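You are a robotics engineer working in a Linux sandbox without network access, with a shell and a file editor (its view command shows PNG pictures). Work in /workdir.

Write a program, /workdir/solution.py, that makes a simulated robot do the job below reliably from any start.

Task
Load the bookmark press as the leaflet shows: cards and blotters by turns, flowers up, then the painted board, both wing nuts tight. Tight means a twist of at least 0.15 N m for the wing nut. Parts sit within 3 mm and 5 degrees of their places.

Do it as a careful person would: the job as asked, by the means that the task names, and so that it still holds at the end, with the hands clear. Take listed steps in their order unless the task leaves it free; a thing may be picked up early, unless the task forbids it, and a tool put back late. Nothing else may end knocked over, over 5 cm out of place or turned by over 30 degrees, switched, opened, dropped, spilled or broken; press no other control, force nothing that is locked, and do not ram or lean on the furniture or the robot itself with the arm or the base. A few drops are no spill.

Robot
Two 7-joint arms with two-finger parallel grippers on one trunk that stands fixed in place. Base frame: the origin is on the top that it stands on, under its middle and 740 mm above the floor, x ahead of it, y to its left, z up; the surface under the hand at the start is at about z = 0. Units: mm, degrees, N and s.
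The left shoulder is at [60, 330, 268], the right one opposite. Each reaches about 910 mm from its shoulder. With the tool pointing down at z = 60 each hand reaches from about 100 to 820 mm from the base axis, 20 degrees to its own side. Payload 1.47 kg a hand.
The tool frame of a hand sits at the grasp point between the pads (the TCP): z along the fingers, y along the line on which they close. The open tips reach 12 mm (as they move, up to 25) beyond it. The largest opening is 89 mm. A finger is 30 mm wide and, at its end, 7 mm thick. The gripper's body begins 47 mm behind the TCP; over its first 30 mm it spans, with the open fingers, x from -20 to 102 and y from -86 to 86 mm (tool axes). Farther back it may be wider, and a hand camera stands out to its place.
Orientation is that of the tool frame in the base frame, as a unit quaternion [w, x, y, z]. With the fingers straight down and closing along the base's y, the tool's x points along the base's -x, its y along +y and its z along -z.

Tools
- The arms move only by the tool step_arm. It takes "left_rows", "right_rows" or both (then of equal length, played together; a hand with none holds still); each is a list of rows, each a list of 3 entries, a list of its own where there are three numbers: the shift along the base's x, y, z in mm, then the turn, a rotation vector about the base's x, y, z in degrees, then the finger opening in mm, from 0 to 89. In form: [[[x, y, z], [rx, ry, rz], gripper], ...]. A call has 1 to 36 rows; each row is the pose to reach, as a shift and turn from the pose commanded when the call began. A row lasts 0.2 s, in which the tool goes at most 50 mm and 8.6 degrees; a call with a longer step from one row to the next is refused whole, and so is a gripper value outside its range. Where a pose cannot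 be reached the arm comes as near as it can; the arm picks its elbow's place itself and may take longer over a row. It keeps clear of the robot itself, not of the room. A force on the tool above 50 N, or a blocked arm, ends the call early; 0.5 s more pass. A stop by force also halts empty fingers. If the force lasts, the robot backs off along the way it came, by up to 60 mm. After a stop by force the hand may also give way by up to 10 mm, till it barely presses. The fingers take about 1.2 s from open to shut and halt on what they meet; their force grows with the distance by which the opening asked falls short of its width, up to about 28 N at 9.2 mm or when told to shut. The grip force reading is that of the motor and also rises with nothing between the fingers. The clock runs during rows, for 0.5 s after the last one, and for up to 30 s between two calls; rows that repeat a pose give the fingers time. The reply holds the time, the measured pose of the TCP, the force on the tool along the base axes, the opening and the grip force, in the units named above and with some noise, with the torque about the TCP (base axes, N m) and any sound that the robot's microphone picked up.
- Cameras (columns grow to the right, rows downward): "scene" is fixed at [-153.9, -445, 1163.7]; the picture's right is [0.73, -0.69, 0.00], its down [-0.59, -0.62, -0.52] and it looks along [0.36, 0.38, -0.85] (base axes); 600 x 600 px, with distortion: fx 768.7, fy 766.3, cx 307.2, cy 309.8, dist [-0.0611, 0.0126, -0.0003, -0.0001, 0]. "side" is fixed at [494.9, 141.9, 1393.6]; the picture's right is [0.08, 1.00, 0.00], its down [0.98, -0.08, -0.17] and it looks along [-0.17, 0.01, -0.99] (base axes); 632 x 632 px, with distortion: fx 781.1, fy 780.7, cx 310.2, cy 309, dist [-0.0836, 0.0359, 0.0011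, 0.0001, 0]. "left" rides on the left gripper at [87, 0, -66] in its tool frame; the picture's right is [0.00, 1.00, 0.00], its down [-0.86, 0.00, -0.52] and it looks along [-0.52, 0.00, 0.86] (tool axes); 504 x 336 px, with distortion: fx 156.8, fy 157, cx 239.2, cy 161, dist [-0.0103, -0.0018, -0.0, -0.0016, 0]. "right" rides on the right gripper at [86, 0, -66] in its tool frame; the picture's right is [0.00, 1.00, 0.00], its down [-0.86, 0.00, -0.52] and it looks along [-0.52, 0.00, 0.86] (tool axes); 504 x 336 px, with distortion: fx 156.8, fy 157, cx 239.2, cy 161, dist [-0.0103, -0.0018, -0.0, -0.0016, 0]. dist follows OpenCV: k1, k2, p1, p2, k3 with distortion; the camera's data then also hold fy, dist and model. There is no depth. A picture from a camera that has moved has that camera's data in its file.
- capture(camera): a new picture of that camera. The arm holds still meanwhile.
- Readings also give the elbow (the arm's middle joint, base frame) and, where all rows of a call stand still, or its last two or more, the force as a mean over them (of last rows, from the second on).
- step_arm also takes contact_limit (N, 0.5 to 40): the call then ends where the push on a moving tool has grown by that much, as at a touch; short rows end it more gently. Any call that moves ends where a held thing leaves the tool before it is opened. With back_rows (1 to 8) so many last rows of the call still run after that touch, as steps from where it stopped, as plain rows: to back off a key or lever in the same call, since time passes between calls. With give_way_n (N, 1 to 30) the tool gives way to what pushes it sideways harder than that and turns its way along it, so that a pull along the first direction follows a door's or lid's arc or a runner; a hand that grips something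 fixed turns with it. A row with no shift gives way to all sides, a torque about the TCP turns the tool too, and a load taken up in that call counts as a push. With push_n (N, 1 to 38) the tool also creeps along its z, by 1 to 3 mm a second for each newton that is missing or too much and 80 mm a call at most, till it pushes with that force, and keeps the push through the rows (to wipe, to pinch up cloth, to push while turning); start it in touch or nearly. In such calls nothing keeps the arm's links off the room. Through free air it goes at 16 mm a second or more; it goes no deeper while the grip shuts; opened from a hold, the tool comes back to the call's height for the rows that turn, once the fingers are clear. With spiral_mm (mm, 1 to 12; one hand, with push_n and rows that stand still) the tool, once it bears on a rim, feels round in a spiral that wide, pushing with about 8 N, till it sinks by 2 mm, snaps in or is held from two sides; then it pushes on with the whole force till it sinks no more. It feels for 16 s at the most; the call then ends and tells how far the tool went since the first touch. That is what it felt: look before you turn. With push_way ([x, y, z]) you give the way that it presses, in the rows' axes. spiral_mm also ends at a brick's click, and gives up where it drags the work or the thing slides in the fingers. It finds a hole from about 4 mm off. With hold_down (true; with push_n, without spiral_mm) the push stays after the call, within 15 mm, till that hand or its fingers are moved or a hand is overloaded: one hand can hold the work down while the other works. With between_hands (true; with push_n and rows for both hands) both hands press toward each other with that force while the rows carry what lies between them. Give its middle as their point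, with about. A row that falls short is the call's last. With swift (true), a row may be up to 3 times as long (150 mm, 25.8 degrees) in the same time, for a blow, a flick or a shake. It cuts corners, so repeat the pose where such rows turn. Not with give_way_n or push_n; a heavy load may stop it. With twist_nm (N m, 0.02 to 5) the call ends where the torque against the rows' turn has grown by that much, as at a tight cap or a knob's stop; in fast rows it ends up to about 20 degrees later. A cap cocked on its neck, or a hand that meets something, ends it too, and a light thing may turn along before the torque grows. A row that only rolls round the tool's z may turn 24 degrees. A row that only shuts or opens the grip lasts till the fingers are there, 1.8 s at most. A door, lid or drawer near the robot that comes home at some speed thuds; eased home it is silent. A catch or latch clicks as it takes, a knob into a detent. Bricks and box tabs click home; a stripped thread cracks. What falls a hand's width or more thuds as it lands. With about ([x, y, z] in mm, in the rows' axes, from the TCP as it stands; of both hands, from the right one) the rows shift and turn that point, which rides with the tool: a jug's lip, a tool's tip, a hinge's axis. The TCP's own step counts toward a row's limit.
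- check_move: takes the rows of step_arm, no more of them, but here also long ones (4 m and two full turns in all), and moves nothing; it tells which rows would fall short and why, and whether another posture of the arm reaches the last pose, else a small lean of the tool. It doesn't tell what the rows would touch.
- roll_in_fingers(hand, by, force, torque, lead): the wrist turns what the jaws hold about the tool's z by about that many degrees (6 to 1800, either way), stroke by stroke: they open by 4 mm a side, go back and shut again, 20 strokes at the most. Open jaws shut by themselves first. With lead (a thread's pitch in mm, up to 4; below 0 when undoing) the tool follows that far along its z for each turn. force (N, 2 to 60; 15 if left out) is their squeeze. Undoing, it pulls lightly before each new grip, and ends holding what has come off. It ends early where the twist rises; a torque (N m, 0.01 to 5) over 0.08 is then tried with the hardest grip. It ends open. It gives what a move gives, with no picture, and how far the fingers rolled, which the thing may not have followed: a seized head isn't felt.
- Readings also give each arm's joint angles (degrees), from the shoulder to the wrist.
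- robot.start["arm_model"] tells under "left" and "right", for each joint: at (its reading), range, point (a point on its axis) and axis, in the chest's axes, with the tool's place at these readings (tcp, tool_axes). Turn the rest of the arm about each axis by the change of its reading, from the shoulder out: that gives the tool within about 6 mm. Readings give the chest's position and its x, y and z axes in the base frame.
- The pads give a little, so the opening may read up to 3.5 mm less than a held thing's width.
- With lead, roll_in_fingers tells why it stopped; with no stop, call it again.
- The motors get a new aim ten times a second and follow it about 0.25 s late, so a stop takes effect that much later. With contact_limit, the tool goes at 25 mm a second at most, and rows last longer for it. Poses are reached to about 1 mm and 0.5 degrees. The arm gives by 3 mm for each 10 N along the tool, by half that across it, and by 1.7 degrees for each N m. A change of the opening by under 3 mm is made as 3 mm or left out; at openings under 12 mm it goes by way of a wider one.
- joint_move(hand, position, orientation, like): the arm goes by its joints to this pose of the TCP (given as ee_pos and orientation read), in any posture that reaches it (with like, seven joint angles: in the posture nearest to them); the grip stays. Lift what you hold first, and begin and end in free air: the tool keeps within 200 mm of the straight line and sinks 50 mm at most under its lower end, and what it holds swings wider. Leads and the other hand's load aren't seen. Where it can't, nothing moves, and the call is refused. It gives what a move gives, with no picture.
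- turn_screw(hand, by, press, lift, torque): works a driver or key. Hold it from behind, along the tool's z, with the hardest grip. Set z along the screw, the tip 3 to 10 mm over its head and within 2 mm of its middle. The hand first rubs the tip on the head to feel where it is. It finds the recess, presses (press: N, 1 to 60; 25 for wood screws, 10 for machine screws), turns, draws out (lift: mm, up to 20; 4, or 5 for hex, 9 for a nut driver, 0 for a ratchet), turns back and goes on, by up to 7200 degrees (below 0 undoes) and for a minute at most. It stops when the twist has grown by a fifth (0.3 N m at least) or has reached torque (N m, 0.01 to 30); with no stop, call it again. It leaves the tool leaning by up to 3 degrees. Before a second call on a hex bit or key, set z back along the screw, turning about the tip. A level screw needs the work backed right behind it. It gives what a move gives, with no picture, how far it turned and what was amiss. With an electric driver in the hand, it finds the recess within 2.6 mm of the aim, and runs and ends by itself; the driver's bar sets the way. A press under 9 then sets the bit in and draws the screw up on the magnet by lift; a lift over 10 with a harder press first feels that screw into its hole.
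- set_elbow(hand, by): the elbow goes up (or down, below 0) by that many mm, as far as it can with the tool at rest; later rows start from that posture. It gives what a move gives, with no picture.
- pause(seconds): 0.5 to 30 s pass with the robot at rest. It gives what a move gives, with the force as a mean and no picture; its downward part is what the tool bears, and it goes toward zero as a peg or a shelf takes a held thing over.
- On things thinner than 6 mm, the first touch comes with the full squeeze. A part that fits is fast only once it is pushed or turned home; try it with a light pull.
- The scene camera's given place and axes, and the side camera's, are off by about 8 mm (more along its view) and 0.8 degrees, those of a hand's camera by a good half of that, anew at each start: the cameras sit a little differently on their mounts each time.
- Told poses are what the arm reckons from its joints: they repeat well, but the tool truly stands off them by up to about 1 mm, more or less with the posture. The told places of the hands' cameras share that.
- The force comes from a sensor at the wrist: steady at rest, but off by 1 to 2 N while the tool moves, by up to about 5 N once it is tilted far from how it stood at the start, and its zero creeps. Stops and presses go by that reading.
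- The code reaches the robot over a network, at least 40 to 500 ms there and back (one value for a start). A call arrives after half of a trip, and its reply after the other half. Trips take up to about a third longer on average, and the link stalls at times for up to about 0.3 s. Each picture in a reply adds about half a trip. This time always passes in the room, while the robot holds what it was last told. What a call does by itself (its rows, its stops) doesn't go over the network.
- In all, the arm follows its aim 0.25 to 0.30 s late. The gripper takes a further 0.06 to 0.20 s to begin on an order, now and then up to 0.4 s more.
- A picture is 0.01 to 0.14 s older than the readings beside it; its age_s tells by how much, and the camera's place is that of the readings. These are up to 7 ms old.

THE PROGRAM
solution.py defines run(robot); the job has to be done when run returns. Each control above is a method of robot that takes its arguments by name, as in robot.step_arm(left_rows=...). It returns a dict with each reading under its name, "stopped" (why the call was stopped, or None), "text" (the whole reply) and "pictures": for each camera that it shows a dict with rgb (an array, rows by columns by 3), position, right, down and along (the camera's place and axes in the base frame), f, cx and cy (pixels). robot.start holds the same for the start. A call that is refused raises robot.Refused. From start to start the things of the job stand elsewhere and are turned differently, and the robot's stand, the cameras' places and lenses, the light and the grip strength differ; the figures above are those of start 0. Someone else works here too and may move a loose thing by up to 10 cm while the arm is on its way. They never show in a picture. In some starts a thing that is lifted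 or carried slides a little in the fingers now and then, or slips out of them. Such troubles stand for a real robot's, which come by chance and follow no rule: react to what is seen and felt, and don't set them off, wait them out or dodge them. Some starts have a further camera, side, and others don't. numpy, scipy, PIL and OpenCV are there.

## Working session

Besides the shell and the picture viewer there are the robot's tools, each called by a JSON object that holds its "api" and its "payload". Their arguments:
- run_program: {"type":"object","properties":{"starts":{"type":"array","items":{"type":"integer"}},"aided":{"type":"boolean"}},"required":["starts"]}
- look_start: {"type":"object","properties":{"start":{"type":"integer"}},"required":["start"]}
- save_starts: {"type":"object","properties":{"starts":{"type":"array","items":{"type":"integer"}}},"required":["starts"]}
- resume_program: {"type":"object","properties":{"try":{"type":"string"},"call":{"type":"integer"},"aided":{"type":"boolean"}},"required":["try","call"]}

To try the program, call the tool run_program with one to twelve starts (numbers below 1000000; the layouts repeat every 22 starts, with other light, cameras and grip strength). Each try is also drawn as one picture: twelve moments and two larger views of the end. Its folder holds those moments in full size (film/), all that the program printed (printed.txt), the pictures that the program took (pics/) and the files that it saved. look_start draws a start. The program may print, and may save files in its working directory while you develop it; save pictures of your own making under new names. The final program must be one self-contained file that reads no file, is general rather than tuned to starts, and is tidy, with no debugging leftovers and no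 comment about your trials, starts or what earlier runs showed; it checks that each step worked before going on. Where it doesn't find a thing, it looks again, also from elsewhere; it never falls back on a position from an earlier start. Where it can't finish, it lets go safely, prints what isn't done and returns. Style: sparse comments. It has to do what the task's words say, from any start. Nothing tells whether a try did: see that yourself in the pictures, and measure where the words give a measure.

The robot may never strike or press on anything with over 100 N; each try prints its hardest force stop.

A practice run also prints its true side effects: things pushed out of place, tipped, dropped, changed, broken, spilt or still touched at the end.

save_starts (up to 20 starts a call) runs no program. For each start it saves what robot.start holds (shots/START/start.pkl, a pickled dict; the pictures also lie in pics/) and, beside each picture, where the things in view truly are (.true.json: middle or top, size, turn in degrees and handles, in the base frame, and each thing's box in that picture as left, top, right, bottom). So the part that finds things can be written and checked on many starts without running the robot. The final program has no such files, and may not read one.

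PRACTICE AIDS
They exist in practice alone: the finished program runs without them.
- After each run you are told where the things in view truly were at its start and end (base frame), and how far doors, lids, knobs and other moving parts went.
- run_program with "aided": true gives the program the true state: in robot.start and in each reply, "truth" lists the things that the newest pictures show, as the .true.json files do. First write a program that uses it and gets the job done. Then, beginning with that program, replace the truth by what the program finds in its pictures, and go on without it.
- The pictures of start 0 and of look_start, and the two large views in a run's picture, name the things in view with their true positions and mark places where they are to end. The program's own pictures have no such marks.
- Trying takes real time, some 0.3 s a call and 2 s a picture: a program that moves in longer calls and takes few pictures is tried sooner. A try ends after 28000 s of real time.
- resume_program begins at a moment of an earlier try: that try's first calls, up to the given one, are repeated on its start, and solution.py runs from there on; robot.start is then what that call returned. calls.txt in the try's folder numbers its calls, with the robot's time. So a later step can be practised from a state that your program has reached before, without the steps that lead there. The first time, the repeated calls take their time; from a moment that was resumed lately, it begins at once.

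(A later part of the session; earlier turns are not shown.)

```bash
cd /workdir && wc -l dev/src/*.py && cat dev/src/c_sheet.py
```

```text
  113 dev/src/a_core.py
  113 dev/src/b_shot.py
  279 dev/src/c_sheet.py
  163 dev/src/d_nut.py
   95 dev/src/e_room.py
  320 dev/src/f_arm.py
  569 dev/src/g_job.py
  249 dev/src/h_nuts.py
   18 dev/src/z_run.py
 1919 total


# ---------------------------------------------------------------- seeing sheets

TAN = [WOOD, YELLOW]
GROUND = {"base": TAN, "card": TAN, "daisy": [PINK], "fern": TAN, "board": TAN}
MOTIF = {"base": TAN, "card": [WOOD], "daisy": [PINK, GREY], "fern": [YELLOW, LEAF, TRAY], "board": [PETAL]}
TINTS = {"base": [WOOD], "card": [WOOD], "daisy": [PINK], "fern": [YELLOW, LEAF], "board": [WOOD, PETAL]}
MOTIF_SHARE = {"base": 1.0, "card": 1.0, "daisy": 0.8, "fern": 0.6, "board": 0.3}
PLAIN_PARTS = np.vstack([grid(np.arange(-92, 93, 8), [-22, 22], [0]), grid([-93, 93], [-14, -8, 8, 14], [0])])
WHOLE_SHEET = grid([-106, -HOLE_X, 0, HOLE_X, 106], [-30, 0, 30], [0])
MIDDLE_PART = grid(np.arange(-48, 49, 4), [-8, -4, 0, 4, 8], [0])
# how far a fitted pose may stray from its guess
LOOSE = np.array([20.0, 20, 15, 10, 8, 8])
FLAT = np.array([20.0, 20, 0.5, 10, 0.1, 0.1])
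KNOWN = np.array([3.0, 3, 2, 2, 0.3, 0.2])
PINCHED = np.array([15.0, 2, 5, 1, 8, 0.2])
TIPPED = np.array([0.05, 2, 5, 1, 8, 0.2])
FAIR_FIT = 0.35


def window_mean(image, window):
    return cv2.filter2D(image, -1, window.astype(np.float32) / window.sum(), borderType=cv2.BORDER_CONSTANT)


def spot_sheets(shots, kind, top, low, high, count):
    """Rough poses of the patches that look most like a sheet of this kind."""
    points = cells(low, high, 4, top)
    seen = mosaic(shots, points)
    ground, motif = seen[..., GROUND[kind]].sum(-1), seen[..., MOTIF[kind]].sum(-1)
    around = 1 - ground - seen[..., GREY] - (kind == "base") * seen[..., TRAY] / 2
    patch = cells((-116, -116), (117, 117), 4)
    yaws = np.arange(0, 180, 4.0)
    scores = []
    for yaw in yaws:
        out = sheet_distance(offset(yaw=yaw), patch)
        middle = (out < -18) & (length(patch) < 50)
        scores.append(window_mean(ground, (out < 0) & (out > -14)) * window_mean(around, (out > 3) & (out < 13))
                      * np.minimum(1, window_mean(motif, middle) / MOTIF_SHARE[kind]))
    best, turned = np.max(scores, 0), yaws[np.argmax(scores, 0)]
    found = []
    while len(found) < count and best.max() > 0.3:
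        k = np.unravel_index(best.argmax(), best.shape)
        found.append(offset(*points[k], turned[k]))
        best[sheet_distance(found[-1], points) < 22] = 0
    return found


def sheet_outline(eye, depth):
    """Points, tangents and outward normals of a sheet's silhouette, seen from the eye."""
    sides, ends = grid(np.arange(-96, 97, 4), [-1, 1], [0]), grid([-1, 1], np.arange(-24, 25, 2), [0])
    points = np.vstack([sides * [1, HALF_WIDTH, 0], ends * [HALF_LENGTH, 1, 0]])
    normals = np.vstack([sides * [0, 1, 0], ends * [1, 0, 0]])
    points[((eye - points) * normals).sum(1) > 0, 2] = -depth
    return points, np.cross(UP, normals), normals


def find_edges(shot, ground, pose, outline, reach):
    """Where the ground colour ends along each normal: points, pixels, their normals, and the normals sought."""
    points, tangents, normals = outline
    seen = shot.sees(to_world(pose, points))
    if not seen.any():
        return points[:0], points[:0, :2], points[:0, :2], normals[:0], normals[:0]
    pixels, ahead, beyond = (shot.project(to_world(pose, (points + 0.2 * way)[seen])) for way in (0, tangents, normals))
    across = unit(ahead - pixels)[:, ::-1] * [1, -1]
    across *= np.sign(((beyond - pixels) * across).sum(1, keepdims=True))
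    steps = np.arange(-reach, reach + 0.1, 0.5)
    line = pixels[:, None] + steps[:, None] * across[:, None]
    drop = sample(ground, line - 1.5 * across[:, None]) - sample(ground, line + 1.5 * across[:, None])
    edges = pixels + steps[(drop * (1 - 0.3 * np.abs(steps) / reach)).argmax(1), None] * across
    fine = np.arange(-2.5, 2.6, 0.5)
    for _ in range(3):
        colours = sample(shot.rgb, edges[:, None] + fine[:, None] * across[:, None])
        outer, contrast = colours[:, -1], colours[:, 0] - colours[:, -1]
        # leave out the outer colour's own direction, so that shadows beside the edge don't count
        contrast -= outer * ((contrast * outer).sum(1) / ((outer ** 2).sum(1) + 2000))[:, None]
        level = (colours - outer[:, None]) @ unit(contrast)[:, :, None]
        inside = np.clip(level / np.maximum(level[:, :1], 1), 0, 1)
        edges += (0.5 * inside.sum(1) - 2.75) * across
    good = (drop.max(1) > 0.4) & (level[:, 0, 0] > 9)
    return points[seen][good], edges[good], across[good], normals[seen][good], normals[seen]


def find_holes(shot, pose, reach):
    """Those of the holes that show as dark dots within so many mm of their places, and their pixels."""
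    patch = cells((-34, -34), (35, 35), 1)
    radius = length(cells((-9, -9), (10, 10), 1))
    holes, pixels = [], []
    for hole in HOLES:
        points = to_world(pose, hole + patch)
        light = np.log(shot.read(shot.rgb, points)[..., 0] + 10)
        dip = cv2.erode(light, np.uint8(np.abs(radius - 8.5) < 1)) - window_mean(light, radius < HOLE_RADIUS)
        dip *= shot.sees(points) & (length(patch * [1, 1.5, 0]) < reach)
        if dip.max() > 0.12:
            dot = length(patch - patch.reshape(-1, 3)[dip.argmax()]) < 6.5
            darkness = np.clip(np.percentile(light[dot], 75) - light[dot], 1e-6, dip.max())
            holes.append(hole)
            pixels.append(shot.project(np.average(points[dot], 0, darkness)))
    return np.reshape(holes, (-1, 3)), np.reshape(pixels, (-1, 2))


def fit_outline(shots, kind, guess, freedom, bolted=False, calibrate=False):
    """Fits a pose, and perhaps the camera's mount, to edges and open holes. Also gives the share of them
    that agree, lengthwise or crosswise, whichever is less."""
    depth = guess[2] if bolted and kind != "daisy" else THICKNESS[kind]
    grounds = [shot.share(GROUND[kind]) for shot in shots]
    spread = np.r_[freedom, 0.3, [5, 5, 5, 0.6, 0.6, 0.6] if calibrate else []]
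    prior = np.r_[guess, np.zeros(len(spread) - 6)]
    state = np.r_[guess, 0, shots[0].mount if calibrate else []]
    with_holes = [] if bolted else shots

    def misses(x):
        return np.concatenate([((shot.project(to_world(x[:6], points), x[7:] if calibrate else None) - edges)
                                * across).sum(1) + x[6] for shot, (points, edges, across, *_) in zip(shots, found)])

    def others(x, weight):
        off = [shot.project(to_world(x[:6], points)) - pixels for shot, (points, pixels) in zip(shots, holes)]
        return np.concatenate([(x - prior) / spread] + [weight * miss.ravel() for miss in off])

    def solve(residuals):
        return optimize.least_squares(residuals, state, method="lm", xtol=1e-5, ftol=1e-3).x

    holes = [find_holes(shot, guess, 24) for shot in with_holes]
    state = solve(lambda x: others(x, 1))
    for reach in (14, 8, 4, 2.5)[2 * (freedom is KNOWN):]:
        holes = [find_holes(shot, state[:6], 1.5 * reach) for shot in with_holes]
        found = [find_edges(shot, ground, state[:6], sheet_outline(to_local(state[:6], shot.place)[0], depth), reach)
                 for shot, ground in zip(shots, grounds)]
        for scale in (reach, reach / 3, reach / 6):
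            weights = 1 / np.hypot(1, misses(state) / scale)
            state = solve(lambda x: np.r_[weights * misses(x), others(x, reach / 2)])
        if calibrate:
            shots[0].mount[:] = state[7:]
    met, sought = (np.vstack([f[k] for f in found])[:, :2] ** 2 for k in (3, 4))
    agreeing = met[np.abs(misses(state)) < 1.1].sum(0) + [10 * sum(len(points) for points, _ in holes), 0]
    return state[:6], (agreeing / np.maximum(sought.sum(0), 16)).min()


def colour_share(shots, labels, points):
    seen = mosaic(shots, points)
    return seen[:, labels].sum() / max(seen[:, :DARK].sum(), 0.3 * len(points))


def fit_sheet(shots, kind, guess, freedom, bolted=False):
    """The pose of a sheet near the guess, and how well it fits, from 0 to 1."""
    pose, agreeing = fit_outline(shots, kind, guess, freedom, bolted)
    plain = colour_share(shots, GROUND[kind], to_world(pose, PLAIN_PARTS))
    motif = colour_share(shots, MOTIF[kind], to_world(pose, MIDDLE_PART))
    dbg('fit', kind, len(shots), pose, round(agreeing, 2), round(plain, 2), round(motif, 2))
    return pose, agreeing * (plain > 0.65 and motif > 0.6 * MOTIF_SHARE[kind] and pose[2] > -2)


def flowers_show(shot, pose):
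    redness = shot.read(shot.hues, to_world(pose, cells((-50, -16), (51, 17), 2)))[..., 0]
    dbg('flowers', np.percentile(np.abs(redness[:, 3:] - redness[:, :-3]), 85))
    return np.percentile(np.abs(redness[:, 3:] - redness[:, :-3]), 85) > 0.05


def bolts_show(shots, pose):
    """Whether a bolt stands in each hole: its shank differs from what shows to either side."""
    shanks = to_world(pose, grid([-HOLE_X, HOLE_X], [0], np.arange(6, BOLT_TOP - pose[2], 1.5)))
    tried, shown = 0, 0
    for shot in shots:
        aside = 7 * unit(np.cross(UP, shanks - shot.place))
        shank, *beside = np.log(shot.read(shot.rgb, np.stack([shanks, shanks - aside, shanks + aside])) + 10)
        seen = shot.sees(shanks)
        tried += seen.reshape(2, -1).sum(1)
        shown += (seen & (np.abs(beside - shank).max(-1).min(0) > 0.1)).reshape(2, -1).sum(1)
    dbg('bolts', tried, shown)
    return (shown >= 0.5 * tried).all()


def fit_press(shots, layers, guess, calibrate):
    """The pose of the press's top if the press is near the guess and holds so many layers, else None."""
    kind, top = STACK[layers], TOPS[layers]

    def roughs():
        if not calibrate:
            yield offset(*guess[:2], top, guess[3]), KNOWN
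        yield offset(*guess[:2], top, guess[3]), FLAT
        for pose in spot_sheets(shots, kind, top, guess[:2] - 220, guess[:2] + 220, 3):
            if length(pose[:2] - guess[:2]) < 115:
                yield pose, FLAT

    for rough, freedom in roughs():
        if freedom is FLAT:
            rough = fit_outline(shots, kind, rough, FLAT, True, calibrate)[0]
        pose, fit = fit_sheet(shots, kind, rough, KNOWN, True)
        if fit > FAIR_FIT and abs(pose[2] - top) < 4.5 and (kind == "board" or bolts_show(shots, pose)):
            return offset(*pose[:2], top, guess[3] + wrap(pose[3] - guess[3], 180))
        if calibrate:
            shots[0].mount[:] = 0
    return None


def sheet_near(shots, kind, guess, press):
    """The pose of a loose sheet of this kind at or near the guess, or None."""
    def spotted(top):
        poses = spot_sheets(shots, kind, top, guess[:2] - 220, guess[:2] + 220, 3)
        return sorted(poses, key=lambda pose: length(pose[:2] - guess[:2]))

    def roughs():
        yield guess
        for top in (guess[2], 5, 30, 55):
            for pose in spotted(top)[:1]:
                for tilt in offset(pitch=[0, 15, -15, 0, 0], roll=[0, 0, 0, 35, -35])[:5 if top == 30 else 1]:
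                    yield pose + tilt

    best, best_fit = None, FAIR_FIT
    for rough in roughs():
        pose, fit = fit_sheet(shots, kind, rough, LOOSE, kind == "base")
        if fit > best_fit and (kind == "base" or not is_top_of(press, pose)):
            best, best_fit = pose, fit + 0.05
        if best_fit > 0.8:
            break
    return best


def is_top_of(press, pose):
    x, y, z, yaw, pitch, _ = relative(press, pose)
    return abs(x) < 15 and abs(y) < 10 and z < 5 and abs(wrap(yaw, 180)) < 6 and abs(pitch) < 3


def sheet_points(inset, counts=(9, 4)):
    along, across = (np.linspace(-1, 1, count) for count in counts)
    return grid(along * (HALF_LENGTH - inset), across * (HALF_WIDTH - inset), [0])


def telltale_images(shot, kind, press, under):
    """What speaks for a sheet at the press, against it where the press can't hide it, and against it anywhere."""
    def silhouette(depth):
        corners = shot.project(to_world(press, sheet_points(-1, (2, 2)) - [[[0, 0, 0]], [[0, 0, depth]]]))
        hull = cv2.convexHull(np.int32(corners.reshape(-1, 2) + 0.5))
        return cv2.fillConvexPoly(np.zeros(shot.labels.shape, np.float32), hull, 1)

    top, whole = silhouette(0), silhouette(press[2])
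    own, others = set(TINTS[kind]), set(TINTS[under])
    ground = shot.share(GROUND[kind] + TINTS[kind])
    foreign = (1 - ground - shot.share([GREY, DARK])) * (1 - whole)
    patches = ndimage.label(ground + cv2.dilate(whole, np.ones((21, 21))) > 0.3)[0]
    adjoining = np.isin(patches, patches[whole > 0]) * (1 - whole)
    images = np.dstack([ground * adjoining + shot.share(list(own - others)) * top,
                        foreign + shot.share(list(others - own)) * top, foreign])
    return np.pad(images[1:-1, 1:-1], ((1, 1), (1, 1), (0, 0)))


def fit_fallen(shots, kind, press, under):
    """The pose of a sheet that lies on the press or close beside it, or None."""
    images = [telltale_images(shot, kind, press, under) for shot in shots]
    thickness = THICKNESS[kind]
    random = np.random.default_rng(0)

    def settled(poses):
        points = to_world(poses, sheet_points(0, (7, 7)) - thickness * UP)
        distances = sheet_distance(press, points)
        poses[:, 2] += np.maximum(0, (press[2] * (distances < -1) - points[..., 2]).max(1))
        return poses[distances.min(1) < 14]

    def scores(poses, blur):
        inside = to_world(poses, sheet_points(blur) - thickness / 2 * UP)
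        rim = sheet_points(-blur)
        outside = to_world(poses, rim[sheet_distance(offset(), rim) > 0] - thickness / 2 * UP)
        total = 0
        for shot, image in zip(shots, images):
            sign, high, low = np.moveaxis(shot.read(image, inside), -1, 0)
            total += ((sign - 6 / blur ** 0.7 * np.where(inside[..., 2] > press[2], high, low)).mean(1)
                      - 0.5 * shot.read(image, outside)[..., 0].mean(1))
        return total / len(shots) - poses[:, 2] / 500 - np.maximum(0, sheet_distance(press, poses[:, :3])) / 300

    poses = random.normal(0, [80, 50, 1, 40, 6, 25], (24000, 6))
    poses[:, 2] = random.choice([0, 0, 0, 30, BOLT_TOP], len(poses)) + thickness - press[2]
    poses = settled(compose(press, poses))
    for blur, keep in zip(np.geomspace(7, 1.5, 12), np.geomspace(150, 4, 12).astype(int)):
        rated = scores(poses, blur)
        best = poses[np.argsort(-rated)[:keep]]
        spread = blur * np.array([1, 0.7, 0.8, 0.5, 0.4, 1.2]) * random.random((1200, 1))
        poses = np.vstack([best, settled(compose(best[random.integers(keep, size=1200)], random.normal(0, spread)))])
    dbg('fallen', kind, relative(press, best[0]), round(rated.max(), 2))
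    return best[0] if rated.max() > 0.04 and not is_top_of(press + offset(z=thickness), best[0]) else None
```

```bash
cd /workdir && cat dev/src/g_job.py | head -420
```

```text
# ---------------------------------------------------------------- the job

TIP_DEPTH = {"base": 12.0, "card": 9.0, "daisy": 8.0, "fern": 8.0, "board": 9.0}
# grasps in a sheet's frame: both ways round, from its middle toward the camera's end, the last one leaning
GRASPS = compose(offset(yaw=[[0], [180]]), offset(np.r_[-4:-75:-10, -74], pitch=[0] * 8 + [-20])).reshape(-1, 6)
PAD_CORNERS = grid([-PAD_HALF, PAD_HALF], [-HALF_WIDTH, HALF_WIDTH], [-tip_reach(SHEET_HOLD)])
# the outer sides of the fingers on their way to a sheet's edges
FINGERS = np.vstack([grid([-PAD_HALF, 0, PAD_HALF], [-y, y], [z])
                     for y, z in ((28, -21.8), (34, -19.5), (41, -19.5), (50, 5), (60, 15))])
GRASP_COSTS = length(GRASPS[:, :2]) / 60 - GRASPS[:, 4] / 25
# a sunflower spiral round the measured place of the bolts
THREADING_SHIFTS = [offset(*0.5 * np.sqrt(k) * heading(137.5 * k)) for k in range(12)]
SURVEY = ((330, 480, 235), (340, 250, 235), (310, 20, 235), (190, 30, 170))
HANDOVER = offset(340, 0, 300, 180)
WING_GRIP_HEIGHT = 34.0
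STEEPEST_PITCH, LOWEST_PITCH = 65.0, -29.0
FOLDED_ELBOW = 177.0
TIGHT, TIGHT_ENOUGH = 0.28, 0.2


class Job:
    def __init__(self, robot):
        self.room = Room(robot.start)
        self.refused = robot.Refused
        self.arms = left, right = [Arm(robot, side, self.room) for side in ("left", "right")]
        left.other, right.other = right, left
        self.layers = 0
        self.sheets, self.blank_sheets, self.nuts, self.press_shots = {}, [], [], []
        self.surveys, self.stale, self.setbacks = 0, True, 0
        self.origin, self.stray, self.felt_sheet = None, None, None
        self.started = set()
        self.random = np.random.default_rng(0)

    def steps(self):
        yield "finding the press and making room for the hands", self.ready_press
        yield "taking the painted board off the blotters", self.clear_blotters
        for number in range(1, len(STACK)):
            yield f"layer {number} ({STACK[number]})", partial(self.load_up_to, number)
        for name, end in (("first", -1), ("second", 1)):
            yield f"the {name} wing nut", partial(self.fasten, end)

    def persist(self, step, tries=12):
        self.stray = None
        for self.setbacks in range(tries):
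            try:
                self.let_go()
                if self.stale:
                    self.clear_press()
                    self.survey()
                return step()
            except (Trouble, self.refused) as trouble:
                dbg('TROUBLE', trouble)
                if self.setbacks == tries - 1:
                    raise
                print(f"Looking again: {trouble}.")
                self.stale = True

    def whim(self, *shape):
        """Random costs that grow with each setback, so that a failed choice isn't made again and again."""
        return 0.5 * min(self.setbacks, 6) * self.random.random(shape)

    def let_go(self):
        """Puts down whatever a hand still holds."""
        for arm in self.arms:
            if arm.load:
                arm.stay(3)
            if arm.load and self.holds(arm):
                if arm.load == "nut":
                    spots, costs = self.nut_spots(arm, np.arange(0, 360, 45))
                    arm.approach(spots + offset(z=70), costs)
                    arm.sink(20)
                else:
                    self.set_aside(arm, back=True)
            if arm.load or arm.asked_gap < NUT_OPEN:
                self.release(arm, max(NUT_OPEN, arm.gap + 18))

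    @staticmethod
    def holds(arm):
        return arm.gap > arm.asked_gap + 1.5

    def release(self, arm, gap):
        if arm.load:
            self.stray = arm.load, offset(*arm.pose[:2], 25, arm.pose[3])
        arm.load = None
        arm.grip(min(gap, WIDE_OPEN))
        arm.rise(30, 15)

    # ------------------------------------------------------------ finding things

    def survey(self):
        """Looks over the whole table, each time from other places."""
        shots = []
        for arm in sorted(self.arms, key=lambda arm: -length(arm.pose[:3] - arm.rest[:3])):
            arm.park()
            arm.grip(WIDE_OPEN)
            own = []
            for x, y, z in SURVEY:
                shifts = self.random.uniform(-1, 1, (12, 6)) * [25, 25, 15, 12, 5, 0]
                arm.approach(offset(x, arm.sign * y, z, arm.sign * -95, 22) + shifts, np.arange(12) / 20)
                own.append(arm.shoot())
            if not self.surveys:
                arm.gains[:] = colour_gains(own[1:])
            shots += own
        self.surveys += 1
        self.room.learn(shots)
        spotted = {kind: list(filter(self.room.on_table, spot_sheets(shots, kind, top, MAP_LOW, MAP_HIGH, 7)))
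                   for kind, top in (("base", 14), ("card", 22), ("daisy", 20), ("fern", 20), ("board", 28))}
        self.find_press(spotted)
        loose = {kind: [pose for pose in poses if sheet_distance(self.room.press, pose[None, :3]) > -15]
                 for kind, poses in spotted.items()}
        self.sheets = {kind: loose[kind] for kind in STACK[self.layers + 1:]}
        self.blank_sheets = [] if loose["board"] or "card" in self.sheets else loose["card"]
        if self.stray and self.stray[0] in self.sheets:
            kind, place = self.stray
            self.sheets[kind] = sorted(self.sheets[kind], key=lambda pose: length(pose[:2] - place[:2])) + [place]
        self.nuts = self.nut_places(shots + self.press_shots)
        self.stale = False
        dbg('survey', {k: [p[[0, 1, 3]].round().tolist() for p in v] for k, v in self.sheets.items()})

    def nut_places(self, shots):
        """Where loose nuts may lie, the likeliest first."""
        press = self.room.press
        points = cells(MAP_LOW, MAP_HIGH, 2, 7)
        points[..., 2] += press[2] * (sheet_distance(press, points) < 0)
        allowed = self.room.on_table(points) & (bolt_distance(press, points) > 10)
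        for end in self.started:
            allowed &= length((points - to_world(press, [[end * HOLE_X, 0, 0]]))[..., :2]) > 24
        for pose in sum(self.sheets.values(), [press] * (self.layers < len(STACK) - 1)):
            allowed &= sheet_distance(pose, points) > 8
        return spot_nuts(shots, points, allowed, 8)

    def handiest(self, place):
        """The arm with more freedom above the place."""
        around = offset(*place[:2], 80, np.arange(0, 360, 30))
        return min(self.arms, key=lambda arm: np.minimum(arm.strain(around), 1.5).sum()
                   + length(place[:2] - arm.links.shoulder[:2]) / 100 + 2 * self.whim())

    @property
    def sheet_astray(self):
        return self.stray is not None and self.stray[0] in STACK[self.layers + 1:]

    def find_press(self, spotted):
        """Finds the press among the spotted sheets. While it is being loaded, its layers are counted anew."""
        known, doubtful = self.room.press, self.sheet_astray or 0 < self.layers < len(STACK) - 1
        counts = [self.layers, self.layers + 1, self.layers - 1][:min(3, self.layers + 2) if doubtful else 1]
        candidates = [pose for layers in counts for pose in spotted[STACK[layers]]]
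        if known is not None:
            candidates = [known] + [pose for pose in candidates if 40 < length(pose[:2] - known[:2]) < 130]
        for pose in candidates[:5]:
            self.room.press = pose if known is None else offset(*pose[:3], known[3] + wrap(pose[3] - known[3], 180))
            arm = self.handiest(pose)
            with suppress(Trouble):
                self.measure_press(arm, 2 + doubtful, counts=counts)
                if doubtful:
                    self.count_layers(arm, self.room.press[2])
                return
        self.room.press = known
        if self.sheet_astray:
            self.count_layers(self.handiest(known), known[2])
        raise Trouble("the press is not to be seen")

    def measure_press(self, arm, views=2, yaw=None, counts=None):
        """Measures the press as this arm sees it. The first time, also the camera's mount."""
        for _ in range(3):
            guess = self.room.press
            points = to_world(guess, WHOLE_SHEET)
            if arm.calibrated:
                shots = arm.views(points, views, (110, 130, 150), yaw=yaw, turning=1.5 * (yaw is None))
            else:
                shots = arm.views(points, 3, (190,), (0, 20), turning=1.5) + arm.views(points, 4, (75,), turning=1.5)
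            if not any(self.read_press(arm, shots, layers) for layers in counts or [self.layers]):
                break
            if length(relative(guess, self.room.press)) < 20:
                arm.calibrated = True
                return self.room.press
        raise Trouble("the press is not as it should be")

    def read_press(self, arm, shots, layers):
        """Notes the press's pose if the pictures show it with so many layers."""
        press = fit_press(shots, layers, self.room.press, not arm.calibrated)
        if press is not None:
            dbg('press', arm.side, layers, press, '' if arm.calibrated else arm.mount, truth(arm, 'base'))
            self.room.press, self.press_shots = press, shots
        return press is not None

    def count_layers(self, arm, likely_height):
        """Tells by the height of the stack how many layers lie on it."""
        press = self.room.press
        height = self.touch(arm, press, likely_height)
        dbg('felt', round(height, 1), likely_height)
        arm.rise(50)
        misses = np.abs(height - TOPS) - (TOPS == likely_height)
        if misses.min() > 1.2 or misses.argmin() > self.layers + 1:
            if height > TOPS[self.layers + 1]:
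                self.felt_sheet = offset(*press[:2], height, press[3])
            raise Trouble("the stack is not as high as it should be")
        self.layers = int(misses.argmin())
        self.room.press = offset(*press[:2], TOPS[self.layers], press[3])

    # ------------------------------------------------------------ sheets

    @staticmethod
    def sheet_grasps(kind, sheet):
        """The ways to take a sheet by its long edges."""
        sheet = sheet - offset(roll=sheet[..., 5] * (np.abs(sheet[..., 5]) < 6))
        grasps = compose(sheet[..., None, :], GRASPS + offset(z=tip_reach(SHEET_HOLD) - TIP_DEPTH[kind]))
        return grasps + offset(z=np.maximum(0, 0.5 - to_world(grasps, PAD_CORNERS)[..., 2].min(-1)))

    def grasp_strains(self, arm, kind, sheet):
        return arm.strain(self.sheet_grasps(kind, sheet), SHEET_HAND)

    def plan_pick(self, kind, sheet, target=None, extra=0):
        """The better arm to take a sheet, perhaps to a target, and its cost of each grasp; or None."""
        plans = []
        for arm in self.arms:
            costs = GRASP_COSTS + extra + self.whim(len(GRASPS)) / 3
            if target is not None:
                costs += np.tile(self.grasp_strains(arm, kind, target).reshape(2, -1).min(0), 2)
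            least = (costs + self.grasp_strains(arm, kind, sheet)).min()
            plans.append((least + length(sheet[:2] - arm.links.shoulder[:2]) / 1000 + self.whim(), arm, costs))
        least, arm, costs = min(plans, key=lambda plan: plan[0])
        return (arm, costs) if np.isfinite(least) else None

    def close_in(self, arm, costs, kind, sheet):
        """Measures a sheet from two sides and goes above it; returns its pose and the grasp if it is still there."""
        for attempt in range(4):
            yaw = sheet[3] + GRASPS[(costs + self.grasp_strains(arm, kind, sheet)).argmin(), 3]
            shots = arm.views(to_world(sheet, WHOLE_SHEET), 2, (110, 130, 150), yaw=yaw)
            before, sheet = sheet, sheet_near(shots, kind, sheet, self.room.press)
            if sheet is None:
                raise Trouble(f"the {kind} is not where it was")
            dbg('sheet', sheet, truth(arm, kind, sheet))
            if sheet[2] < THICKNESS[kind] + 2:
                sheet[4:] = 0
            grasps = self.sheet_grasps(kind, sheet)
            prints = to_world(grasps, grid(np.arange(-18, 19, 3), [-41, -34, 34, 41], [-17]))
            blocked = mosaic(shots, prints)[..., [WOOD, YELLOW, PINK]].sum(-1).mean(-1) * (THICKNESS[kind] < 5)
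            arm.asked_gap = SHEET_OPEN
            grasp = grasps[arm.approach(grasps, costs + np.minimum(10 * blocked, 1.5), above=45)]
            dbg('grasp', relative(sheet, grasp), blocked)
            again, fit = fit_sheet([arm.shoot()], kind, sheet, FLAT, kind == "base")
            if fit > FAIR_FIT and length(relative(sheet, again)) < 4 or attempt and length(sheet[:3] - before[:3]) < 4:
                return sheet, grasp
        raise Trouble(f"the {kind} does not lie still")

    def pick_sheet(self, kind, sheet, plan=None):
        """Lifts a sheet; returns the arm that holds it."""
        plan = plan or self.plan_pick(kind, sheet)
        if plan is None:
            raise Trouble(f"the {kind} is out of reach")
        arm, costs = plan
        for _ in range(5):
            sheet, grasp = self.close_in(arm, costs, kind, sheet)
            free_side = self.pinch_sheet(arm, sheet, grasp)
            if self.lift_sheet(arm, kind, sheet):
                self.origin = sheet
                return arm
            if free_side.any() and kind != "base":
                sheet = self.drag_sheet(arm, sheet, 12 * free_side)
        raise Trouble(f"the {kind} does not stay in the fingers")

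    @staticmethod
    def pinch_sheet(arm, sheet, grasp):
        """Shuts the fingers on a sheet's edges if they get down to them, pressing meanwhile on what they rest on.
        Returns the direction away from the finger that bore more."""
        flat = sheet[2] < 7
        idle = touch = arm.moment
        if arm.feel(grasp + offset(z=2 * flat), 4.5, 4) or flat:
            arm.stay(6, push_n=5)
            touch = arm.moment
            if to_local(sheet, to_world(arm.pose, PAD_CORNERS))[:, 2].min() < 2:
                arm.asked_gap = SHEET_GRIP
                arm.stay(6, push_n=8)
        else:
            arm.grip(SHEET_GRIP)
        return np.sign((idle - touch) @ heading(grasp[3])) * heading(grasp[3] + 90)

    def lift_sheet(self, arm, kind, sheet):
        """Tells whether the pinched sheet came up; lets go if not."""
        arm.load, arm.held = kind, relative(arm.pose, sheet)
        if abs(arm.held[3]) > 90:
            arm.held = compose(arm.held, offset(yaw=180))
        arm.held *= [1, 0, 1, 0, 1, 0]
        if abs(arm.gap - SHEET_HOLD) < 2:
            arm.run(between([arm.aim, arm.aim + offset(z=25)], 10))
            if self.holds(arm):
                return True
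        self.release(arm, SHEET_OPEN)
        return False

    @staticmethod
    def touch(arm, place, height, yaws=(0, 180, 90, 270)):
        """Sets the nearly shut fingers down on something of about this height; returns the height that they feel."""
        reach = tip_reach(TOUCH_GAP)
        arm.grip(TOUCH_GAP)
        arm.approach(offset(*place[:2], BOLT_TOP + 10 + reach, place[3] + np.array(yaws)), np.array([0, 0, 1, 1]))
        if not arm.sink(height + 9 + reach, 4.5):
            arm.sink(reach, 1.5)
        return arm.pose[2] - reach

    def drag_sheet(self, arm, sheet, shift):
        """Slides a sheet along under the finger tips; returns about where it then lies."""
        self.touch(arm, sheet + offset(*10 * unit(shift)), sheet[2])
        arm.stay(3, push_n=5)
        arm.run(between([arm.aim, arm.aim + offset(*shift)], 3), push_n=5)
        arm.rise(40, 20)
        return offset(*sheet[:3] + shift, sheet[3])

    def clear_press(self):
        """Takes away a sheet that has fallen on the press or against it."""
        missed = False
        for _ in range(8 * self.sheet_astray):
            kind, arm = self.stray[0], self.handiest(self.room.press)
            shots = arm.views(to_world(self.room.press, WHOLE_SHEET * [1.1, 2, 0]), 3, (130, 160), turning=1)
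            self.read_press(arm, shots, self.layers)
            sheet = fit_fallen(shots, kind, self.room.press, STACK[self.layers])
            dbg('truly', truth(arm, kind, self.room.press if sheet is None else sheet), truth(arm, 'base'))
            sheet, self.felt_sheet = self.felt_sheet if sheet is None else sheet, None
            if sheet is None:
                return
            grasps = self.sheet_grasps(kind, sheet)
            grasps[:, 2] += self.room.overlap(to_world(grasps, FINGERS))
            bites = -to_local(sheet, to_world(grasps, PAD_CORNERS))[..., 2].reshape(-1, 2, 2).min(1).max(1)
            firm = bites > 1.2 + abs(sheet[5]) / 10
            plan = self.plan_pick(kind, sheet, extra=np.where(firm, np.maximum(0, 6 - bites) / 2, np.inf))
            dbg('bites', bites)
            if plan is None or missed and bites.max() < 5:
                self.part_from_press(arm, sheet)
                missed = False
                continue
            arm, costs = plan
            arm.asked_gap = SHEET_OPEN
            grasp = grasps[arm.approach(grasps, costs, above=55)]
            dbg('grasp', relative(sheet, grasp))
            self.pinch_sheet(arm, sheet, grasp - offset(z=1))
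            missed = not self.lift_sheet(arm, kind, sheet)
            if not missed:
                high = arm.aim + offset(z=45)
                arm.run(between([arm.aim, high, np.r_[high[:5], 0]], 10))
                self.set_aside(arm)
                return

    def part_from_press(self, arm, sheet):
        """Pushes the sheet off the press, or drags it away, or the press from it if there is more room for that."""
        press = self.room.press
        x, y, _ = to_local(press, sheet[:3])[0]
        points = to_local(press, to_world(sheet, sheet_points(0, (21, 7))))
        over = points[(np.abs(points[:, :2]) < [62, HALF_WIDTH + 2]).all(1) & (points[:, 2] > 1)]
        if len(over) and abs(y) > 22:
            way = np.sign(y) * heading(press[3] + 90)
            start = compose(press, offset(np.clip(over[:, 0].mean(), -48, 48), -14 * np.sign(y)))
            dbg('part sweep', relative(press, start))
            self.touch(arm, start, press[2], (90, 270, 0, 180))
            arm.rise(1.5)
            arm.feel(arm.aim + offset(*36 * way), 3, 8)
            arm.rise(40, 20)
            return
        away = axes_of(press) @ [x - np.clip(x, -72, 72), y, 0]
        shift = unit(away) * max(28, 95 - length(away))
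        fronts = [to_world(pose, sheet_points(0, (9, 1)) * [1, 0, 0]) + way + 32 * unit(way)
                  for pose, way in ((sheet, shift), (press, -shift))]
        blocked = (self.room.free_radius(np.array(fronts)) == 0).mean(1) + self.whim(2) / 4
        dbg('part', shift, blocked)
        if blocked[0] + abs(sheet[5]) / 100 < blocked[1] + 0.2:
            self.drag_sheet(arm, sheet, shift)
        else:
            self.room.press = self.drag_sheet(arm, press, -shift)

    def sheet_in_hand(self, arm, freedom):
        """Measures the held sheet's pose in the hand's frame."""
        kind = arm.load
        if not self.holds(arm):
            raise Trouble(f"the {kind} slipped out")
        shot = arm.shoot()
        for shift in offset([0, 0, 0, 12, -12], pitch=[0, 12, -12, 0, 0]):
            guess = compose(arm.pose, arm.held * [1, 0, 1, 0, 1, 0] + shift)
            pose, fit = fit_outline([shot], kind, guess, freedom)
            if fit > FAIR_FIT:
                dbg('held', relative(arm.pose, pose), round(fit, 2))
                return relative(arm.pose, pose)
        raise Trouble(f"the {kind} is askew in the fingers")

    def taken(self):
        sheets = sum(self.sheets.values(), [self.room.press])
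        return [(pose, True) for pose in sheets if pose is not None] + [(place, False) for place in self.nuts[:3]]

    def sheet_spots(self, kind, near):
        """Free places on the table for a sheet, and their costs."""
        x, y, yaw = grid(np.arange(100, 600, 20), np.arange(-620, 601, 20), np.arange(0, 180, 15)).T
        spots = offset(x + near[0] % 20, y + near[1] % 20, THICKNESS[kind], yaw + near[3])
        room = self.room.free_radius(to_world(spots, grid(np.arange(-80, 81, 20), [0], [0])), self.taken()).min(1)
        costs = length(spots[:, :2] - near[:2]) / 300 + 3 * np.exp((45 - room) / 15)
        if self.room.press is not None:
            costs += 3 * np.exp(-sheet_distance(self.room.press, spots[:, :3]) / 100)
        order = np.argsort(costs)
        order = order[room[order] > 42][:900]
        if not len(order):
            raise Trouble(f"there is no free place for the {kind}")
        return spots[order], costs[order]

    def set_aside(self, arm, rate=lambda spots: 0, back=False):
        """Lays the held sheet on the table, or back where it lay; returns where."""
        kind, origin, self.origin = arm.load, self.origin, None
        back &= origin is not None
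        spots, costs = (origin[None], 0) if back else self.sheet_spots(kind, compose(arm.pose, arm.held))
        costs = np.tile(costs + rate(spots), 2)
        spots = np.vstack([spots, compose(spots, offset(yaw=180))])
        hands = compose(spots, inverse(arm.held))
        k = arm.approach(hands, costs + 3 * (GRASP_COSTS + self.grasp_strains(arm, kind, spots)).min(-1), above=25)
        if not self.holds(arm):
            raise Trouble(f"the {kind} slipped out")
        arm.sink(hands[k, 2] - 2, 3)
        self.release(arm, SHEET_OPEN)
        return spots[k]

    @staticmethod
    def bolt_strains(arm, press, end):
        """Hand poses on a bolt, each with the strain of a clockwise half turn from there."""
```

```bash
cd /workdir && sed -n 420,570p dev/src/g_job.py; cat dev/src/z_run.py
```

```text
        """Hand poses on a bolt, each with the strain of a clockwise half turn from there."""
        x, y, _ = np.moveaxis(to_world(press, [[end * HOLE_X, 0, 0]]), -1, 0)
        hands = offset(x, y, BOLT_TOP + WING_GRIP_HEIGHT - 8, np.arange(0, 360, 30))
        joints = arm.links.natural(hands.reshape(-1, 6)).reshape(hands.shape[:-1] + (7,))
        strain = arm.strain(hands, NARROW_HAND) + np.exp(np.minimum(joints[..., 3] - FOLDED_ELBOW, 3) / 1.5)
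        midway = np.abs(np.roll(joints[..., 6], 3, -1))
        worst = np.max([np.roll(strain, k, -1) for k in range(7)], 0)
        return hands, worst + np.where(midway < 75, midway / 1000, np.inf)

    def press_strain(self, presses):
        ways = presses[..., None, :] + offset(z=30, yaw=[0, 180])
        laying = sum(arm.strain(ways, SHEET_HAND).min(-1) for arm in self.arms)
        return laying + sum(np.min([self.bolt_strains(arm, presses, end)[1].min(-1) for arm in self.arms], 0)
                            for end in (-1, 1))

    def ready_press(self):
        """Shifts the press, by as little as will do, if it stands too near the robot or the leaflet."""
        def rate(spots):
            far = (length(spots[:, :2] - press[:2]) > 46) | (np.abs(wrap(spots[:, 3] - press[3], 180)) > 20)
            return 3 * self.press_strain(spots) + 3 * far

        press = self.room.press
        dbg('press strain', self.press_strain(press))
        if self.press_strain(press) > 0.8:
            arm = self.pick_sheet("base", press)
            self.room.bare |= sheet_distance(press, self.room.points) < 8
            self.room.press = None
            arm.calibrated = arm.other.calibrated = False
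            self.room.press = self.set_aside(arm, rate)
        for arm in self.arms:
            if not arm.calibrated:
                self.measure_press(arm)

    def loose(self, kind):
        if not self.sheets[kind]:
            raise Trouble(f"no {kind} is to be seen")
        if self.setbacks > 1:
            self.sheets[kind].insert(0, self.sheets[kind].pop(self.setbacks % min(3, len(self.sheets[kind]))))
        return self.sheets[kind][0]

    def clear_blotters(self):
        board = self.loose("board")
        blotters = self.sheets["daisy"][:1] + self.sheets["fern"][:1]
        apart = len(blotters) == 2 and min(sheet_distance(b, to_world(board, PLAIN_PARTS)).min() for b in blotters) > 30
        if not apart and self.room.free_radius(to_world(board, grid([-80, 80], [-42, 42], [0]))).min() == 0:
            arm = self.pick_sheet("board", board)
            self.sheets["board"] = [self.set_aside(arm)]
            shots = arm.views(to_world(board, PLAIN_PARTS), 1, (200,), (20,))
            for kind in ("daisy", "fern"):
                uncovered = spot_sheets(shots, kind, 20, board[:2] - 330, board[:2] + 330, 1)
                self.sheets[kind] = uncovered or self.sheets[kind]

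    def load_up_to(self, number):
        while self.layers < number:
            self.load_layer(self.layers + 1)

    def load_layer(self, number):
        kind = STACK[number]
        if kind == "board" and self.blank_sheets and self.setbacks % 2:
            self.turn_over(self.pick_sheet("card", self.blank_sheets.pop(0)), kind)
        sheet = self.loose(kind)
        target = self.room.press + offset(z=15)
        plan = self.plan_pick(kind, sheet, target)
        if plan is None:
            giver = self.pick_sheet(kind, sheet)
            plan = giver.other, GRASP_COSTS
            sheet = self.set_aside(giver, lambda spots: 3 * self.grasp_strains(giver.other, kind, spots)[:, 0])
        arm, costs = plan
        press = self.sight_press(arm)
        wrists = arm.links.natural(np.vstack([press, self.sheet_grasps(kind, sheet)]))[:, 6]
        self.pick_sheet(kind, sheet, (arm, costs + np.abs(wrists[1:] - wrists[0]) / 300))
        self.sheets[kind].pop(0)
        if kind != "card":
            self.check_face(arm)
        self.thread_sheet(arm, press)
        self.count_layers(arm, TOPS[number])
        if self.layers != number:
            raise Trouble(f"the {kind} is not on the stack")

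    def check_face(self, arm):
        arm.held = self.sheet_in_hand(arm, PINCHED)
        if not flowers_show(arm.shoot(), compose(arm.pose, arm.held)):
            self.turn_over(arm, arm.load)

    def turn_over(self, giver, kind):
        """Holds the sheet on edge for the other hand, which takes it from behind and lays it down."""
        taker = giver.other
        aside, facing, meeting = ({arm: HANDOVER + arm.sign * way for arm in self.arms}
                                  for way in offset(y=[300, 80, 0], roll=[0, 90, 90]))
        giver.approach(aside[giver][None])
        giver.load, taker.asked_gap = kind, SHEET_OPEN
        taker.move(aside[taker])
        try:
            taker.move(facing[taker])
            giver.move(facing[giver])
            giver.move(meeting[giver], 20)
            sheet = compose(compose(giver.pose, giver.held), offset(z=-THICKNESS[kind], roll=180))
            grasp = compose(sheet, offset(45 - giver.held[0], 0, tip_reach(SHEET_HOLD) - 10))
            taker.move(compose(grasp, offset(z=30)))
            if not taker.feel(grasp, 4, 6):
                taker.grip(SHEET_GRIP)
            if not self.holds(taker):
                raise Trouble(f"the {kind} did not pass from hand to hand")
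            giver.load, taker.load, taker.held = None, kind, relative(taker.pose, sheet)
        finally:
            for arm in (giver, taker) if taker.load else (taker, giver):
                if not arm.load:
                    arm.grip(SHEET_OPEN)
                arm.run(between([arm.aim, arm.aim + offset(y=60 * arm.sign), arm.unwrapped(aside[arm])], 20))
        self.set_aside(taker)
        raise Trouble(f"the {kind} lay face down")

    def sight_press(self, arm):
        """Measures the press from as near as the camera sees a held sheet, so that the errors of both cancel."""
        flips, lookout = offset(yaw=[0, 180]), offset(-4, 0, 20)
        hands = compose(self.room.press + flips, lookout)
        costs = (arm.strain(hands, SHEET_HAND) + np.minimum(arm.strain(hands + offset(z=70)), 2)
                 + np.abs(arm.links.natural(hands)[:, 6]) / 300 + self.whim(2) / 3)
        flip = flips[costs.argmin()]
        press = self.measure_press(arm, yaw=hands[costs.argmin(), 3]) + flip
        hand = compose(press, lookout)
        arm.approach(hand[None], above=80 - hand[2])
        arm.sink(hand[2], 5)
        seen, fit = fit_outline([arm.shoot()], STACK[self.layers], press, KNOWN, True)
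        dbg('sight', relative(press, seen), fit)
        return offset(*seen[:2], press[2], seen[3]) if fit > FAIR_FIT else press

    def thread_sheet(self, arm, press):
        """Brings both holes of the held sheet over the bolts and lets it down on the stack."""
        kind = arm.load
        thickness = THICKNESS[kind]
        over = offset(*press[:2], BOLT_TOP + thickness, press[3])
        arm.approach(compose(over, inverse(arm.held))[None], above=15)
        for shift in THREADING_SHIFTS:
            arm.held = self.sheet_in_hand(arm, PINCHED)
            hand = compose(compose(over, shift), inverse(arm.held))
            arm.move(hand + offset(z=9), 10)
            tips = to_world(hand, PAD_CORNERS)[:, 2].min()
            lowest = hand[2] - min(tips, BOLT_TOP) + press[2] + 1.5
            for depth in (7, 12):
                touched = arm.sink(max(lowest, hand[2] - depth), 1.5)
                sheet = compose(arm.pose, self.sheet_in_hand(arm, TIPPED))
                dbg('threaded', shift[:2], depth, touched, relative(over, sheet), truth(arm, kind, sheet), truth(arm, 'base'))
                if to_world(sheet, HOLES - thickness * UP)[:, 2].max() < BOLT_TOP - 4.5:
                    arm.sink(lowest, 4, 5)
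                    return self.release(arm, SHEET_OPEN)
                if touched:
                    break
            arm.move(hand + offset(z=18), 5)
        raise Trouble(f"the {kind} does not go over the bolts")


def run(robot):
    job = Job(robot)
    steps = list(job.steps())
    try:
        while steps:
            dbg('STEP', steps[0][0])
            job.persist(steps[0][1])
            steps.pop(0)
        print("The press is loaded and both wing nuts are tight.")
    except (Trouble, robot.Refused) as trouble:
        print(f"Stopped: {trouble}. Not done: {', '.join(name for name, _ in steps)}.")
    for finish in (job.let_go, job.arms[0].park, job.arms[1].park):
        try:
            finish()
        except (Trouble, robot.Refused) as trouble:
            print(f"Could not clear a hand: {trouble}.")
```

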